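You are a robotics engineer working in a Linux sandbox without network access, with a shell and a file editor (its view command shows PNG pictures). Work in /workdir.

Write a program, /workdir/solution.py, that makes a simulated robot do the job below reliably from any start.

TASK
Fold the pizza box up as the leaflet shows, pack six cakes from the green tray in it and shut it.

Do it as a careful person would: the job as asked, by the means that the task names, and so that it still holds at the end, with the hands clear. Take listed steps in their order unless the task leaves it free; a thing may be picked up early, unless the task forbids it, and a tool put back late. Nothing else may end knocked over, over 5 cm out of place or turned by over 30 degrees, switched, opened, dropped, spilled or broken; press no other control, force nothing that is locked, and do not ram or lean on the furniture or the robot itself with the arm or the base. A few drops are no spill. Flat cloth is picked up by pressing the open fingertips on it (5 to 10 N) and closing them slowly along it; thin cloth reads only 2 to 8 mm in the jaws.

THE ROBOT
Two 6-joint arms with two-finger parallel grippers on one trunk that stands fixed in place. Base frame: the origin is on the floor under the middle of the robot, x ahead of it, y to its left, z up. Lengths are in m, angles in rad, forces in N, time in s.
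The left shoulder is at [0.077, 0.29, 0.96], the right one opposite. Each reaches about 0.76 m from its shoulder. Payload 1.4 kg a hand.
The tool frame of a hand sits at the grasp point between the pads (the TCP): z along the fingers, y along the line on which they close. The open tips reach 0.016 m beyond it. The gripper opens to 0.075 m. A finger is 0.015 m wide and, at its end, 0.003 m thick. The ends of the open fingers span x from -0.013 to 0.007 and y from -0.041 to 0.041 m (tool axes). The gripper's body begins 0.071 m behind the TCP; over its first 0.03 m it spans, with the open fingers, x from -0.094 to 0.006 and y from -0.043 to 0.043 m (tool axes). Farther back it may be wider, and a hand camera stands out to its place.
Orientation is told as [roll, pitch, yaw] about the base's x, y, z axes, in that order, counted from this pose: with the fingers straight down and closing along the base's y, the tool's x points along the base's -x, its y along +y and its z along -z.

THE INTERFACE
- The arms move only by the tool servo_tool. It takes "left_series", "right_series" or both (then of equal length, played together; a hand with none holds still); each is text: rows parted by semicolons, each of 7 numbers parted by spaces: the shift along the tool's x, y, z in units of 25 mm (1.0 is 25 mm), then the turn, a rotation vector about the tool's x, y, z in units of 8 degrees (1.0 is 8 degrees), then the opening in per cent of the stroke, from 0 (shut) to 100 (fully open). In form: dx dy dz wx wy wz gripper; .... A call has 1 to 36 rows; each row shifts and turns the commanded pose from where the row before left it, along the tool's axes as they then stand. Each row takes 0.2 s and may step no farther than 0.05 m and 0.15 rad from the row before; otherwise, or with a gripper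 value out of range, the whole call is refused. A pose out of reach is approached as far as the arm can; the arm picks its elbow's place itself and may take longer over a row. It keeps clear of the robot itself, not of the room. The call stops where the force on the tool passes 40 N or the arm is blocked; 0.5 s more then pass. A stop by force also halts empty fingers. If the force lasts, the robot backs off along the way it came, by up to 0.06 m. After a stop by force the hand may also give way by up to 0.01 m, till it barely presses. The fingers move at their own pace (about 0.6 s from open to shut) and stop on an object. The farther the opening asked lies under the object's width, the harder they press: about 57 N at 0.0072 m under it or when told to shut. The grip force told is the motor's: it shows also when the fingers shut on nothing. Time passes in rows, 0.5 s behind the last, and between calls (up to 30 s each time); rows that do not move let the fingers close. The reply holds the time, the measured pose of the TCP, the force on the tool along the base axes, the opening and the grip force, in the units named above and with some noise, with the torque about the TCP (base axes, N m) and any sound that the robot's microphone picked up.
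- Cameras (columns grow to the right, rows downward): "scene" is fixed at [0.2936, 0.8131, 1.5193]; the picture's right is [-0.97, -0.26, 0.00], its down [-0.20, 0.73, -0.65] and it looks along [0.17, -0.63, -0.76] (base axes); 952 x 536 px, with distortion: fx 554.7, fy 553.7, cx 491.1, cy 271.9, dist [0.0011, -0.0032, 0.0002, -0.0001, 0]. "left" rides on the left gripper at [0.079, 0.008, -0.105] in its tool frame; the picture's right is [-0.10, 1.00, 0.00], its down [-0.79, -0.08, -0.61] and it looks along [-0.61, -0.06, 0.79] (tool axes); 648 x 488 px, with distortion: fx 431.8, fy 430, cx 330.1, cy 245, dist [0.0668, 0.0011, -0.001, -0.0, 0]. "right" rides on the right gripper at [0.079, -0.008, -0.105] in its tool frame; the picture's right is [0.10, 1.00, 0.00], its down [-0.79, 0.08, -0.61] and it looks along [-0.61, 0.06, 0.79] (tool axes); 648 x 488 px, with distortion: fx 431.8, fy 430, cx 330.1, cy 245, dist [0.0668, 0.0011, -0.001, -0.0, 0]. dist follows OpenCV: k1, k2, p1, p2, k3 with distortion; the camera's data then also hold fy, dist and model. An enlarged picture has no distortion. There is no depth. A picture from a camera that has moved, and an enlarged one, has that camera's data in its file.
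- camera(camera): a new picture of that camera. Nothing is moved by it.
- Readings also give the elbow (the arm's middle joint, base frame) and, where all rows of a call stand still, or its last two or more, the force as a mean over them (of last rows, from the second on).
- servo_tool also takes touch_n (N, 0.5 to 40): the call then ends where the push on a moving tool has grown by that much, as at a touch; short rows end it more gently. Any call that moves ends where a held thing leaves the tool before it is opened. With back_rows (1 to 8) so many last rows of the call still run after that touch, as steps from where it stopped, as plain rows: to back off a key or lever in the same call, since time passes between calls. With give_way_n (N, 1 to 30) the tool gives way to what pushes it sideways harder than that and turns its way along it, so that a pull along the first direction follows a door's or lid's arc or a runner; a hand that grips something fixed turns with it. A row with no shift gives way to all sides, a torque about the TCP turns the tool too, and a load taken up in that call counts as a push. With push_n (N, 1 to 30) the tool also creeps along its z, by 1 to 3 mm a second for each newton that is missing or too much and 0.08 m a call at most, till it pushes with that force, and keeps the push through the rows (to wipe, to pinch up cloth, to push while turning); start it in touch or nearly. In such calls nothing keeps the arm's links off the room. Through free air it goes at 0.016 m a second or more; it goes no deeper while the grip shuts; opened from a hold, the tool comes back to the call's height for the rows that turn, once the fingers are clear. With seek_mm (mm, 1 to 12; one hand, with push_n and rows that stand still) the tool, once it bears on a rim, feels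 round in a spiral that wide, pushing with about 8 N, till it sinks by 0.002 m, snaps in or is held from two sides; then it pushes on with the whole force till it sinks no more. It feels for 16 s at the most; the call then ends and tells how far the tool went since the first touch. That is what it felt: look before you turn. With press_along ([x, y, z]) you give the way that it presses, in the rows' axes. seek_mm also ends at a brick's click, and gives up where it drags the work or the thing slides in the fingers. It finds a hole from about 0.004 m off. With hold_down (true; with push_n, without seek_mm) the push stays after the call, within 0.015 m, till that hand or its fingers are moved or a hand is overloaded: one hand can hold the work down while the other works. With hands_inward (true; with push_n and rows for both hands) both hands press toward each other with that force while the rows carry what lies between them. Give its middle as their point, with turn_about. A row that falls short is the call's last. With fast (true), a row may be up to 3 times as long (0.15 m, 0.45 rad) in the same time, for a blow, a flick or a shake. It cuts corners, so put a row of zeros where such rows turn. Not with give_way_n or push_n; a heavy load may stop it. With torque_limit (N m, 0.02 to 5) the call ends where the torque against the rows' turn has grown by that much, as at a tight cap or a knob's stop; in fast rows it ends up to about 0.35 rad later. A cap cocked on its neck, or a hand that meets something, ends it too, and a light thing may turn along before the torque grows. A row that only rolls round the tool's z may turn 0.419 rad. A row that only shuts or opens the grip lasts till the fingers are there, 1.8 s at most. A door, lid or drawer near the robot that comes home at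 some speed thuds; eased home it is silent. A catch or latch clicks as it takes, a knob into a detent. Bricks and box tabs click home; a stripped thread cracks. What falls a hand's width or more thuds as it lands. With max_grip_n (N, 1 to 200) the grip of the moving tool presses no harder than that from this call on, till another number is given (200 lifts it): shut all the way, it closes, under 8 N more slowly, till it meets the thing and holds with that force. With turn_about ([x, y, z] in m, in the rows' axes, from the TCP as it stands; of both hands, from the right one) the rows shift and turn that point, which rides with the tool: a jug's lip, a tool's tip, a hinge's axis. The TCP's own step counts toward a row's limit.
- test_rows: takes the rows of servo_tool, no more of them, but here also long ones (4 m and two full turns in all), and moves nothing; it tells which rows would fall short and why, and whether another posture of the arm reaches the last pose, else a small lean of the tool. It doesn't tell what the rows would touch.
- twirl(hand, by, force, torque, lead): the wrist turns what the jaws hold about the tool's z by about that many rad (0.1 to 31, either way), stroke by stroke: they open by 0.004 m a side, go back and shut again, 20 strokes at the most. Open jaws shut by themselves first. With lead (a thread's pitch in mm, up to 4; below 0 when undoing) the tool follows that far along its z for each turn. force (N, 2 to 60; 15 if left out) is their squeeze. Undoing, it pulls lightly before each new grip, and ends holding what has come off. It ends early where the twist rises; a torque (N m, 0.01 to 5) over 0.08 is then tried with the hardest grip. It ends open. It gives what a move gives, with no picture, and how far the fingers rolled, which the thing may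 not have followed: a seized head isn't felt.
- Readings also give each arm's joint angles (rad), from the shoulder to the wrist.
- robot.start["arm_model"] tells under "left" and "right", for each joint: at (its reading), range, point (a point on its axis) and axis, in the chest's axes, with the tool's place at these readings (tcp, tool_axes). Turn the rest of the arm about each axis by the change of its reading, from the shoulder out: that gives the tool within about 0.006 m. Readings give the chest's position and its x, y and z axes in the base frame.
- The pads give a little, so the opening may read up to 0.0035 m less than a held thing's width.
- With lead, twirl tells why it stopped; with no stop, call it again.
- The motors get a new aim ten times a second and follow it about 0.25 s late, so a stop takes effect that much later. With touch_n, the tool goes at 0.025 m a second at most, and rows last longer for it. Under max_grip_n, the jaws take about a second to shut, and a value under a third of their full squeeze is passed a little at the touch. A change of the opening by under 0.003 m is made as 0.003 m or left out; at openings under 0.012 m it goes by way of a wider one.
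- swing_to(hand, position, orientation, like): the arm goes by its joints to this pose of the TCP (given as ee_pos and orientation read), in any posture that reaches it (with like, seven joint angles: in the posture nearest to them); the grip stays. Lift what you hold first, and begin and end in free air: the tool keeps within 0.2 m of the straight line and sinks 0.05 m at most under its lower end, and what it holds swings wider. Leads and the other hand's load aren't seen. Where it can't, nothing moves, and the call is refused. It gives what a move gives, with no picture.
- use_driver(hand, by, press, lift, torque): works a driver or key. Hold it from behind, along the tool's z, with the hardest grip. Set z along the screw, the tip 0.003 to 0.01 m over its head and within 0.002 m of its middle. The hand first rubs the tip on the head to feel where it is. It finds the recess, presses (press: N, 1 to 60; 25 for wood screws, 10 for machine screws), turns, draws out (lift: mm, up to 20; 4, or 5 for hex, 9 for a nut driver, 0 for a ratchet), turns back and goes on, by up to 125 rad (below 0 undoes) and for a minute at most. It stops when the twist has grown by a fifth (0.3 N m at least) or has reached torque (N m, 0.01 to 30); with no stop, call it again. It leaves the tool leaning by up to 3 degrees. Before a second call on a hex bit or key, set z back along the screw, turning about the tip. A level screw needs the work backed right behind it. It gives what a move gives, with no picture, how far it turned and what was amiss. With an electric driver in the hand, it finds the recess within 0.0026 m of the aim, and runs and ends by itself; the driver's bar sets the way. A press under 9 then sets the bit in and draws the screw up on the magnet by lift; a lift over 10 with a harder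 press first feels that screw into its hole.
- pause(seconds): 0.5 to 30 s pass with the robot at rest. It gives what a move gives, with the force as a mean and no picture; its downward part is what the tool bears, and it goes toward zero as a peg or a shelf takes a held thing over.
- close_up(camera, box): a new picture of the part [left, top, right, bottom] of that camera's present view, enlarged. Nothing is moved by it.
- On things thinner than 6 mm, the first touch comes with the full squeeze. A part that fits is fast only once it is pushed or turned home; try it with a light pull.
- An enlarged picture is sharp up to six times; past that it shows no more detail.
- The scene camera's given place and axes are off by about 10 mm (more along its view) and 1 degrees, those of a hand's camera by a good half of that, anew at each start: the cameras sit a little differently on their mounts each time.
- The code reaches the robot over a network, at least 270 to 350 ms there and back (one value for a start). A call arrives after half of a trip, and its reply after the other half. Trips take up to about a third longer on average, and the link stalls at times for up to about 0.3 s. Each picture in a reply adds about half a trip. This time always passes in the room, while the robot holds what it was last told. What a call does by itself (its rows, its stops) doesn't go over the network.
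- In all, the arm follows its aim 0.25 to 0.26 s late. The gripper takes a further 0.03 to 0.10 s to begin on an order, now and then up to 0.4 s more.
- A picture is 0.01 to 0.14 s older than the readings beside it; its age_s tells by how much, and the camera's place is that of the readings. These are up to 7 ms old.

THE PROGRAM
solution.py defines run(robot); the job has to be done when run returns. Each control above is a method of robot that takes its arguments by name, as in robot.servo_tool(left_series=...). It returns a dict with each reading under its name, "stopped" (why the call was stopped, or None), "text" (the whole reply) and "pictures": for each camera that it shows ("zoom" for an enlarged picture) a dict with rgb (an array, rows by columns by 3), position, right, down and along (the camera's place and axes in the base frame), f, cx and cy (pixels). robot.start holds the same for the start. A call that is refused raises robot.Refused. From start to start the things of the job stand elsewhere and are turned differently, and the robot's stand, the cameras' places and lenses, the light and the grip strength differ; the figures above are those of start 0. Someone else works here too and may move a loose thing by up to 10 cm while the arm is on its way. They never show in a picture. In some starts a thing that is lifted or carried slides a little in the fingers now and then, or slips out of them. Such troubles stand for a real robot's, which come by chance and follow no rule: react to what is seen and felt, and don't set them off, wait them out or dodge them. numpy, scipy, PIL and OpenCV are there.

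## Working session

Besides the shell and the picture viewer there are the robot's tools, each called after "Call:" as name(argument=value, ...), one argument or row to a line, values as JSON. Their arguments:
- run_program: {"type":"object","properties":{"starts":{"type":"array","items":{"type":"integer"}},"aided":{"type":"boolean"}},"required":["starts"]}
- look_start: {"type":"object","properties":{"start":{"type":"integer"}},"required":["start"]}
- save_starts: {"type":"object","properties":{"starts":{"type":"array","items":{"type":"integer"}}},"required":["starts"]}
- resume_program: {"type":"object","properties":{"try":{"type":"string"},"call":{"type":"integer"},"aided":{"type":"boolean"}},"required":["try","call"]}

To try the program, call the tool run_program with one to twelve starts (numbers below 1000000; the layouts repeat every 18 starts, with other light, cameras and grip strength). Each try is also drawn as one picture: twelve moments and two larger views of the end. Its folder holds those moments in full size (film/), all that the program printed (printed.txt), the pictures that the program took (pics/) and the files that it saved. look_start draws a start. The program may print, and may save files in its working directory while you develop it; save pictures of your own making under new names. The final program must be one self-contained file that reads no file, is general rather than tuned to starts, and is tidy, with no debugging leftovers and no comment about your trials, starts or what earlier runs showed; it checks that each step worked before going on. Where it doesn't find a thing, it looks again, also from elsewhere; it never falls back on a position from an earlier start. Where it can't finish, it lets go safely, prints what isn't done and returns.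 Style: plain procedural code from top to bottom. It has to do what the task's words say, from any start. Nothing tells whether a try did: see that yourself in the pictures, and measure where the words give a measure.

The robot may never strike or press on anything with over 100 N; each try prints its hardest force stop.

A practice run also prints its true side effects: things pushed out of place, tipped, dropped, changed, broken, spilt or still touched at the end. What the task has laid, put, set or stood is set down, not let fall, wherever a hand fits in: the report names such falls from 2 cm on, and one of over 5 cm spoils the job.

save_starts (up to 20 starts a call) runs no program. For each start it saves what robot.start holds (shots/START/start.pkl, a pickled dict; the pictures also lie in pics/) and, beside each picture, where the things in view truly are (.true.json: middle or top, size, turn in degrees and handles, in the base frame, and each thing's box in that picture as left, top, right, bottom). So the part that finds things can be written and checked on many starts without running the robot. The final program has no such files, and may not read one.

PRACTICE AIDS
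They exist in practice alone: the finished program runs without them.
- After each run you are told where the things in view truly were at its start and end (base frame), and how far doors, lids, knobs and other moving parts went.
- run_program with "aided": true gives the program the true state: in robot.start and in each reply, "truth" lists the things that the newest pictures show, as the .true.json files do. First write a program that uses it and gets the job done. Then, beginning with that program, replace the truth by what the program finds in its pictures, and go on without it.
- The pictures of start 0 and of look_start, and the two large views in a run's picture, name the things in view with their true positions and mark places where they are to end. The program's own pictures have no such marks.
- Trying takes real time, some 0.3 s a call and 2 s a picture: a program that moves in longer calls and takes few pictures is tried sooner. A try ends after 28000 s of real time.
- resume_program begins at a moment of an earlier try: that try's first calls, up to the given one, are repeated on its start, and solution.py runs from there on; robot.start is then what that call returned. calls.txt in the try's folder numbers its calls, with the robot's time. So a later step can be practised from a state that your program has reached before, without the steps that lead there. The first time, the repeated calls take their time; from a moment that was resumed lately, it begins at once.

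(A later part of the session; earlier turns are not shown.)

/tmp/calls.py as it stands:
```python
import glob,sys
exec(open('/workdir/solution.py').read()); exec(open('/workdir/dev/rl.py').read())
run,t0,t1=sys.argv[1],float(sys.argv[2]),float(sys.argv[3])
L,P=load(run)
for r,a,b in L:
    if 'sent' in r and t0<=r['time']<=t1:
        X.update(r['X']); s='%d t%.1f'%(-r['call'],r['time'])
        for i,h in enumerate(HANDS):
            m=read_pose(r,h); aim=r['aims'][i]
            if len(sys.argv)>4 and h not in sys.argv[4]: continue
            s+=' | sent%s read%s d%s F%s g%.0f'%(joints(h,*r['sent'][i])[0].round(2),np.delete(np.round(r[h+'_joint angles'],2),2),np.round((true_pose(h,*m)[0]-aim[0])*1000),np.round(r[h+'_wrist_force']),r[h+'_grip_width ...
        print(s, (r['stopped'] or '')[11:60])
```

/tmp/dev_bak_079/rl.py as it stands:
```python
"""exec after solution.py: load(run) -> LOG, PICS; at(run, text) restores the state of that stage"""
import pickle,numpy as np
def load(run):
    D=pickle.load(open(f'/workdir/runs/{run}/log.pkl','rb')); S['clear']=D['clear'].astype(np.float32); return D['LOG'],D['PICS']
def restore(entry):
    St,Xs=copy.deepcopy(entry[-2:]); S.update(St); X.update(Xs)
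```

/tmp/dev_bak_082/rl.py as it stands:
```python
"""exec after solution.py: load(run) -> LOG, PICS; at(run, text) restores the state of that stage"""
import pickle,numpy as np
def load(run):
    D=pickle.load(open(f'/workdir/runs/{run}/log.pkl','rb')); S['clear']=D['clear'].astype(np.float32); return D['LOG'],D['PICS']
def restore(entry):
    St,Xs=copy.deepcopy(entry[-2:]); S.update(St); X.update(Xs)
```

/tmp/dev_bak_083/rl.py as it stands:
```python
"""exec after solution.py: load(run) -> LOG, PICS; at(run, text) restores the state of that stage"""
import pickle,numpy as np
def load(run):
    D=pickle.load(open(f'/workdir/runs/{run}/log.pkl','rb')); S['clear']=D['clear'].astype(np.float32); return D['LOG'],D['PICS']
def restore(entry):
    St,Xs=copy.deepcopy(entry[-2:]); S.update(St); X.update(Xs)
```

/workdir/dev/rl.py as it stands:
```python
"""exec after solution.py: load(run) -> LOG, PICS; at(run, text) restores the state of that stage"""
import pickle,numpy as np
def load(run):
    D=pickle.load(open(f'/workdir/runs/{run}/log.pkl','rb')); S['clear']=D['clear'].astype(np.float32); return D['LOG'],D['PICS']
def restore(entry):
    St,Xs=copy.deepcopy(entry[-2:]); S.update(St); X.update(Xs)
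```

```bash
cd /workdir; python3 /tmp/calls.py 086_start86 640 680 | cut -c1-330; echo; python3 /tmp/calls.py 086_start83 1160 1182 | cut -c1-330; echo; grep -B8 -A3 "force on the tool" runs/086_start86/dbg.txt runs/086_start78/dbg.txt runs/083_start59/dbg.txt | cut -c1-200
```

```text
209 t640.0 | sent[-0.35 -0.39  2.24  1.   -0.05 -0.07] read[ 0.34 -0.38  2.23  0.99  1.52  0.05] d[-1.  1. -0.] F[1. 0. 0.] g75 | sent[-0.56  0.02  1.9   1.22  0.04  0.03] read[-0.57  0.03  1.91  1.2   1.54  0.02] d[-6. -2. -2.] F[ 0. -0.  0.] g75 
211 t647.6 | sent[-0.32  0.72  1.46  0.83 -0.25 -1.97] read[0.33 0.71 1.46 0.84 1.34 1.96] d[ 2. -1. -1.] F[ 0. -1.  0.] g35 | sent[-0.56  0.02  1.9   1.22  0.04  0.03] read[-0.57  0.03  1.91  1.2   1.54  0.02] d[-7. -1. -2.] F[ 1. -1.  0.] g75 
212 t653.3 | sent[-0.32  0.72  1.46  0.83 -0.25 -1.97] read[0.33 0.71 1.46 0.84 1.34 1.96] d[ 2. -1. -1.] F[-1. -0.  0.] g35 | sent[ 1.12  0.6   1.76  0.57 -0.27 -0.83] read[ 1.12  0.57  1.76  0.58  1.83 -0.82] d[-4. -0.  0.] F[0. 0. 1.] g0 
215 t656.2 | sent[-0.32  0.72  1.46  0.83 -0.25 -1.97] read[0.33 0.71 1.46 0.84 1.34 1.96] d[ 0.  0. -2.] F[-2.  1.  1.] g35 | sent[ 1.12  0.72  1.82  0.4  -0.26 -0.83] read[ 1.12  0.7   1.82  0.4   1.83 -0.82] d[-4. -1.  1.] F[-1. -0.  1.] g0 
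216 t659.1 | sent[-0.32  0.72  1.46  0.83 -0.25 -1.97] read[0.33 0.71 1.46 0.84 1.34 1.96] d[ 0.  0. -2.] F[-2.  0.  0.] g35 | sent[ 1.12  0.86  1.87  0.38 -0.13 -0.8 ] read[ 1.13  0.74  1.82  0.36  1.83 -0.82] d[-5. -2. -2.] F[-3. -1. 23.] g0 
217 t660.5 | sent[-0.34  0.76  1.54  0.71 -0.22 -2.06] read[0.33 0.75 1.53 0.72 1.34 2.05] d[-0.  2. -2.] F[0. 0. 2.] g35 | sent[ 1.12  0.86  1.87  0.38 -0.13 -0.8 ] read[ 1.13  0.74  1.82  0.36  1.83 -0.82] d[-5. -2. -2.] F[-3. -2. 23.] g0 
218 t662.4 | sent[-0.36  0.82  1.54  0.63 -0.22 -2.07] read[0.34 0.8  1.52 0.65 1.34 2.05] d[5. 1. 9.] F[-3.  3.  4.] g35 | sent[ 1.12  0.86  1.87  0.38 -0.13 -0.8 ] read[ 1.13  0.74  1.82  0.36  1.83 -0.82] d[-5. -2. -2.] F[-3. -1. 23.] g0 
219 t664.0 | sent[-0.39  0.74  1.65  0.58 -0.22 -2.11] read[0.35 0.8  1.52 0.73 1.3  2.05] d[6. 5. 9.] F[-6.  2.  9.] g2 | sent[ 1.12  0.86  1.87  0.38 -0.13 -0.8 ] read[ 1.13  0.75  1.82  0.36  1.84 -0.82] d[-4. -2. -2.] F[-3. -2. 23.] g0 
220 t665.0 | sent[-0.38  0.74  1.66  0.57 -0.22 -2.1 ] read[0.35 0.79 1.53 0.72 1.3  2.06] d[5. 4. 9.] F[-2.  2.  9.] g2 | sent[ 1.12  0.86  1.87  0.38 -0.13 -0.8 ] read[ 1.13  0.75  1.82  0.36  1.84 -0.82] d[-4. -2. -2.] F[-2. -1. 22.] g0 
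221 t666.1 | sent[-0.38  0.74  1.66  0.57 -0.22 -2.1 ] read[0.35 0.78 1.56 0.68 1.3  2.05] d[4. 4. 9.] F[-2.  2. 10.] g2 | sent[ 1.12  0.86  1.87  0.38 -0.13 -0.8 ] read[ 1.13  0.75  1.82  0.36  1.84 -0.82] d[-4. -2. -2.] F[-2. -1. 23.] g0 
222 t667.1 | sent[-0.5   1.17  0.82  1.38  0.06  0.51] read[0.36 0.76 1.6  0.64 1.32 2.06] d[ 21. -74.   7.] F[-2.  2. 13.] g2 | sent[ 1.12  0.86  1.87  0.38 -0.13 -0.8 ] read[ 1.13  0.75  1.82  0.36  1.84 -0.82] d[-4. -2. -2.] F[-2. -1. 23.] g0 
223 t673.6 | sent[-0.5   1.17  0.82  1.38  0.06  0.51] read[ 0.51  1.18  0.78  1.22  1.55 -0.3 ] d[ 23. -43.  -4.] F[ 1. -6.  2.] g9 | sent[ 1.12  0.86  1.87  0.38 -0.13 -0.8 ] read[ 1.1   0.76  1.83  0.24  1.88 -0.84] d[19.  7. -2.] F[ 3. -2. 16.] g0 
224 t674.7 | sent[-0.5   1.17  0.82  1.38  0.06  0.51] read[ 0.51  1.16  0.77  1.19  1.55 -0.3 ] d[ 37. -51.   7.] F[ 4. -9.  9.] g9 | sent[ 1.12  0.86  1.87  0.38 -0.13 -0.8 ] read[ 1.1   0.76  1.83  0.24  1.88 -0.84] d[19.  7. -2.] F[ 3. -0. 15.] g0 

401 t1162.4 | sent[ 0.62  0.39  2.21  0.25 -0.33  0.55] read[-0.62  0.37  2.21  0.26  1.26 -0.54] d[-2.  1.  0.] F[0. 0. 1.] g70 | sent[0.85 1.27 1.11 0.51 0.25 0.91] read[0.83 1.15 1.06 0.46 1.23 0.92] d[-6. -2. -6.] F[-1. -4. 16.] g0 
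402 t1168.5 | sent[-0.27 -0.04  2.07  0.7   0.01 -0.29] read[ 0.26 -0.05  2.08  0.72  1.59  0.28] d[-0.  0. -2.] F[-0.  1. -0.] g30 | sent[0.85 1.27 1.11 0.51 0.25 0.91] read[0.83 1.16 1.06 0.46 1.22 0.92] d[-6. -2. -6.] F[-1. -4. 16.] g0 
404 t1171.2 | sent[-0.17 -0.02  2.22  0.58  0.18 -0.11] read[ 0.17 -0.02  2.21  0.59  1.75  0.12] d[-1.  2. -3.] F[ 1. -0.  0.] g30 | sent[0.85 1.27 1.11 0.51 0.25 0.91] read[0.83 1.16 1.06 0.46 1.22 0.92] d[-6. -1. -6.] F[-0. -4. 17.] g0 
405 t1173.2 | sent[-0.17 -0.02  2.22  0.58  0.18 -0.11] read[ 0.17 -0.02  2.21  0.59  1.75  0.12] d[-0.  2. -3.] F[0. 0. 1.] g2 | sent[0.85 1.27 1.11 0.51 0.25 0.91] read[0.83 1.16 1.06 0.46 1.22 0.92] d[-6. -1. -6.] F[-0. -4. 16.] g0 
407 t1176.9 | sent[-0.51  0.12  1.9   0.86  0.45 -0.4 ] read[0.4  0.07 2.03 0.81 1.98 0.31] d[ -3.  25. -13.] F[ 0. -0.  1.] g2 | sent[0.85 1.27 1.11 0.51 0.25 0.91] read[0.82 1.15 1.06 0.44 1.17 0.93] d[-5.  5.  4.] F[0. 0. 1.] g0 row 13 (right hand): the force on the tool passed
408 t1178.7 | sent[-0.4   0.07  2.03  0.81  0.41 -0.31] read[0.4  0.07 2.03 0.81 1.98 0.31] d[ 0. -0. -0.] F[1. 0. 0.] g16 | sent[0.82 1.15 1.06 0.44 0.4  0.93] read[0.82 1.15 1.05 0.44 1.17 0.93] d[0. 0. 0.] F[-0.  0.  1.] g14 
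409 t1180.7 | sent[-0.48 -0.01  1.9   1.03  0.43 -0.4 ] read[0.47 0.   1.92 1.02 1.99 0.38] d[-1.  1.  0.] F[-0.  1. -2.] g16 | sent[0.78 0.97 1.22 0.48 0.43 0.89] read[0.79 1.   1.2  0.49 1.17 0.88] d[ -5.  -4. -11.] F[ 2.  2. -1.] g14 

runs/086_start86/dbg.txt-edge [253   0] F[8 2] t=156 
runs/086_start86/dbg.txt-carried [215 136] F[7 1] t=161 box 380,218,8/31 FS=5 NS=31 FW=3 BW=9
runs/086_start86/dbg.txt-broken r255
runs/086_start86/dbg.txt-locate ('near side',) [1.3]
runs/086_start86/dbg.txt-  seen [390. 227.   9.] err [-0.1  0.2  0.7] NS 11/9
runs/086_start86/dbg.txt-=== the far side is not folded try 0 t=180 call 74 real 200 cpu 23
runs/086_start86/dbg.txt-plan 0.40 right [-0.045, -1.0, -30.0, -1.0] room27/140 m0.42 | hold [119 -10] lean15 m0.30 apart55 card17 F-18
runs/086_start86/dbg.txt-  look 0.83 [98, 124] err [ 0.1 -0.3  0.7] [-1.4  1.6 -0.9] [ 1.8 -1.9 -1.6]
runs/086_start86/dbg.txt:  >> stopped in row 7 (left hand): the force on the tool passed its limit at 40 N (the readings are from after the stop); the commanded pose is now the measured one
runs/086_start86/dbg.txt:TROUBLE stopped in row 7 (left hand): the force on the tool passed its limit at 40 N (the readings are from after the stop); the commanded pose is now the measured one
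runs/086_start86/dbg.txt-locate ('far side',) [1.05]
runs/086_start86/dbg.txt-  seen [392. 228.   9.] err [ 1.5 -0.5  0.1] FS -1/-0
runs/086_start86/dbg.txt-=== the far side is not folded try 1 t=222 call 89 real 236 cpu 28
--
runs/086_start78/dbg.txt-  look 0.85 [150, 208] err [-0.7  1.5 -0.8] [-2.1  0.4 -1. ] [-0.1  0.8 -1.4]
runs/086_start78/dbg.txt-grip t=536 box 393,238,-5/4 FFE=-11 IW=0 NFE=83 WT=-0 FW=4 FS=91 NS=92 BW=-3 L=-2 | [ 110 -119   28] d[1 0 0] r[0 0 0] F[3 0 0] g2
runs/086_start78/dbg.txt-peak t=541 box 392,238,-5/2 FFE=136 FS=87 IW=3 WT=2 FW=-7 BW=2 L=-0 | [ 78 -52  35] d[ 0 -6  5] r[ 1 -1  4] F[-1 -1 -1] g2 | [ -75 -172    1] d[-5 -2 -2] r[-1  0  1] F[-2  0 2
runs/086_start78/dbg.txt-locate ('far side', 'far front ear') [1.14]
runs/086_start78/dbg.txt-  seen [394. 236.  -4.] err [ 1.1  2.9 -0.7] FS 91/92 FFE 81/81
runs/086_start78/dbg.txt-=== the front wall is not folded try 0 t=580 call 198 real 537 cpu 56
runs/086_start78/dbg.txt-plan 0.39 left ['near', 0.055, -1.0, -30.0] room78/91 m0.35 | hold [  0 -99] lean31 m0.53 apart68 card18 F-13
runs/086_start78/dbg.txt-  look 0.69 [83, 214] err [ 1.3  3.6 -0.8] [-0.4 -0.2  0. ] [ 1.1 -0.5 -0.6]
runs/086_start78/dbg.txt:  >> stopped in row 1 (left hand): the force on the tool passed its limit at 40 N (the readings are from after the stop); the commanded pose is now the measured one
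runs/086_start78/dbg.txt:TROUBLE stopped in row 1 (left hand): the force on the tool passed its limit at 40 N (the readings are from after the stop); the commanded pose is now the measured one
runs/086_start78/dbg.txt-locate ('front wall',) [1.07]
runs/086_start78/dbg.txt-  seen [390. 235.  -3.] err [-0.8  3.5 -1. ] FW 0/-0 NBE -44/-34
runs/086_start78/dbg.txt-=== the front wall is not folded try 1 t=621 call 214 real 566 cpu 60
--
runs/083_start59/dbg.txt-half [14 37] F[ 5 -2] t=265 NS=74
runs/083_start59/dbg.txt-reached 153 F14 [-29  15] F[ 6 10] t=301 NS=158 NBE=-70 NFE=-70
runs/083_start59/dbg.txt-off [16 37] F[-3  0] t=304 NS=94 NBE=-38 NFE=-38
runs/083_start59/dbg.txt-locate ('near side', 'near front ear', 'near back ear') [0.9]
runs/083_start59/dbg.txt-  seen [416. 217.  15.] err [-0.5 -0.5 -0.3] NS 99/94 NFE -40/-38 NBE -39/-38
runs/083_start59/dbg.txt-=== folding the far side try 0 t=320 call 110 real 274 cpu 36
runs/083_start59/dbg.txt-plan 0.36 left [-0.015, 1.0, -18.0] room129/92 m0.29 | hold [-55 -60] lean28 m0.29 apart61 card4 F-13
runs/083_start59/dbg.txt-  look 0.89 [86, 168] err [-0.2 -0.6 -0.2] [-2.  -0.9  0.2] [ 0.7 -0.6 -1.8]
runs/083_start59/dbg.txt:  >> stopped in row 8 (right hand): the force on the tool passed its limit at 40 N (the readings are from after the stop); the commanded pose is now the measured one
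runs/083_start59/dbg.txt:TROUBLE stopped in row 8 (right hand): the force on the tool passed its limit at 40 N (the readings are from after the stop); the commanded pose is now the measured one
runs/083_start59/dbg.txt-locate ('far side', 'far front ear', 'far back ear') [0.61 0.64 0.61]
runs/083_start59/dbg.txt-  seen [412. 217.  14.] err [-0.6  0.2 -0.8] FS 6/8 NS 99/88 FFE 1/0 FBE 2/1
runs/083_start59/dbg.txt-=== folding the far side try 1 t=364 call 124 real 313 cpu 44
```

```bash
cd /workdir; cat /tmp/pp.py; python3 /tmp/pp.py 086_start86:645:715 086_start83:1168:1199
```

```text
exec(open('/workdir/dev/ov.py').read())
I=[]
for spec in sys.argv[1:]:
    run,t0,t1=spec.split(':')
    for name,r,St,Xs,f in pictures(run):
        if float(t0)<=r['time']<=float(t1):
            im=cv2.imread(f); im=np.clip(im*np.clip(130/np.median(im),0.8,2.5),0,255).astype(np.uint8); im=cv2.resize(im,(520,520*im.shape[0]//im.shape[1]),interpolation=cv2.INTER_AREA)
            cv2.putText(im,'%s %s %.0f'%(run,name,r['time']),(5,18),0,.55,(255,255,0),2); I.append(im)
sheet(I)
```

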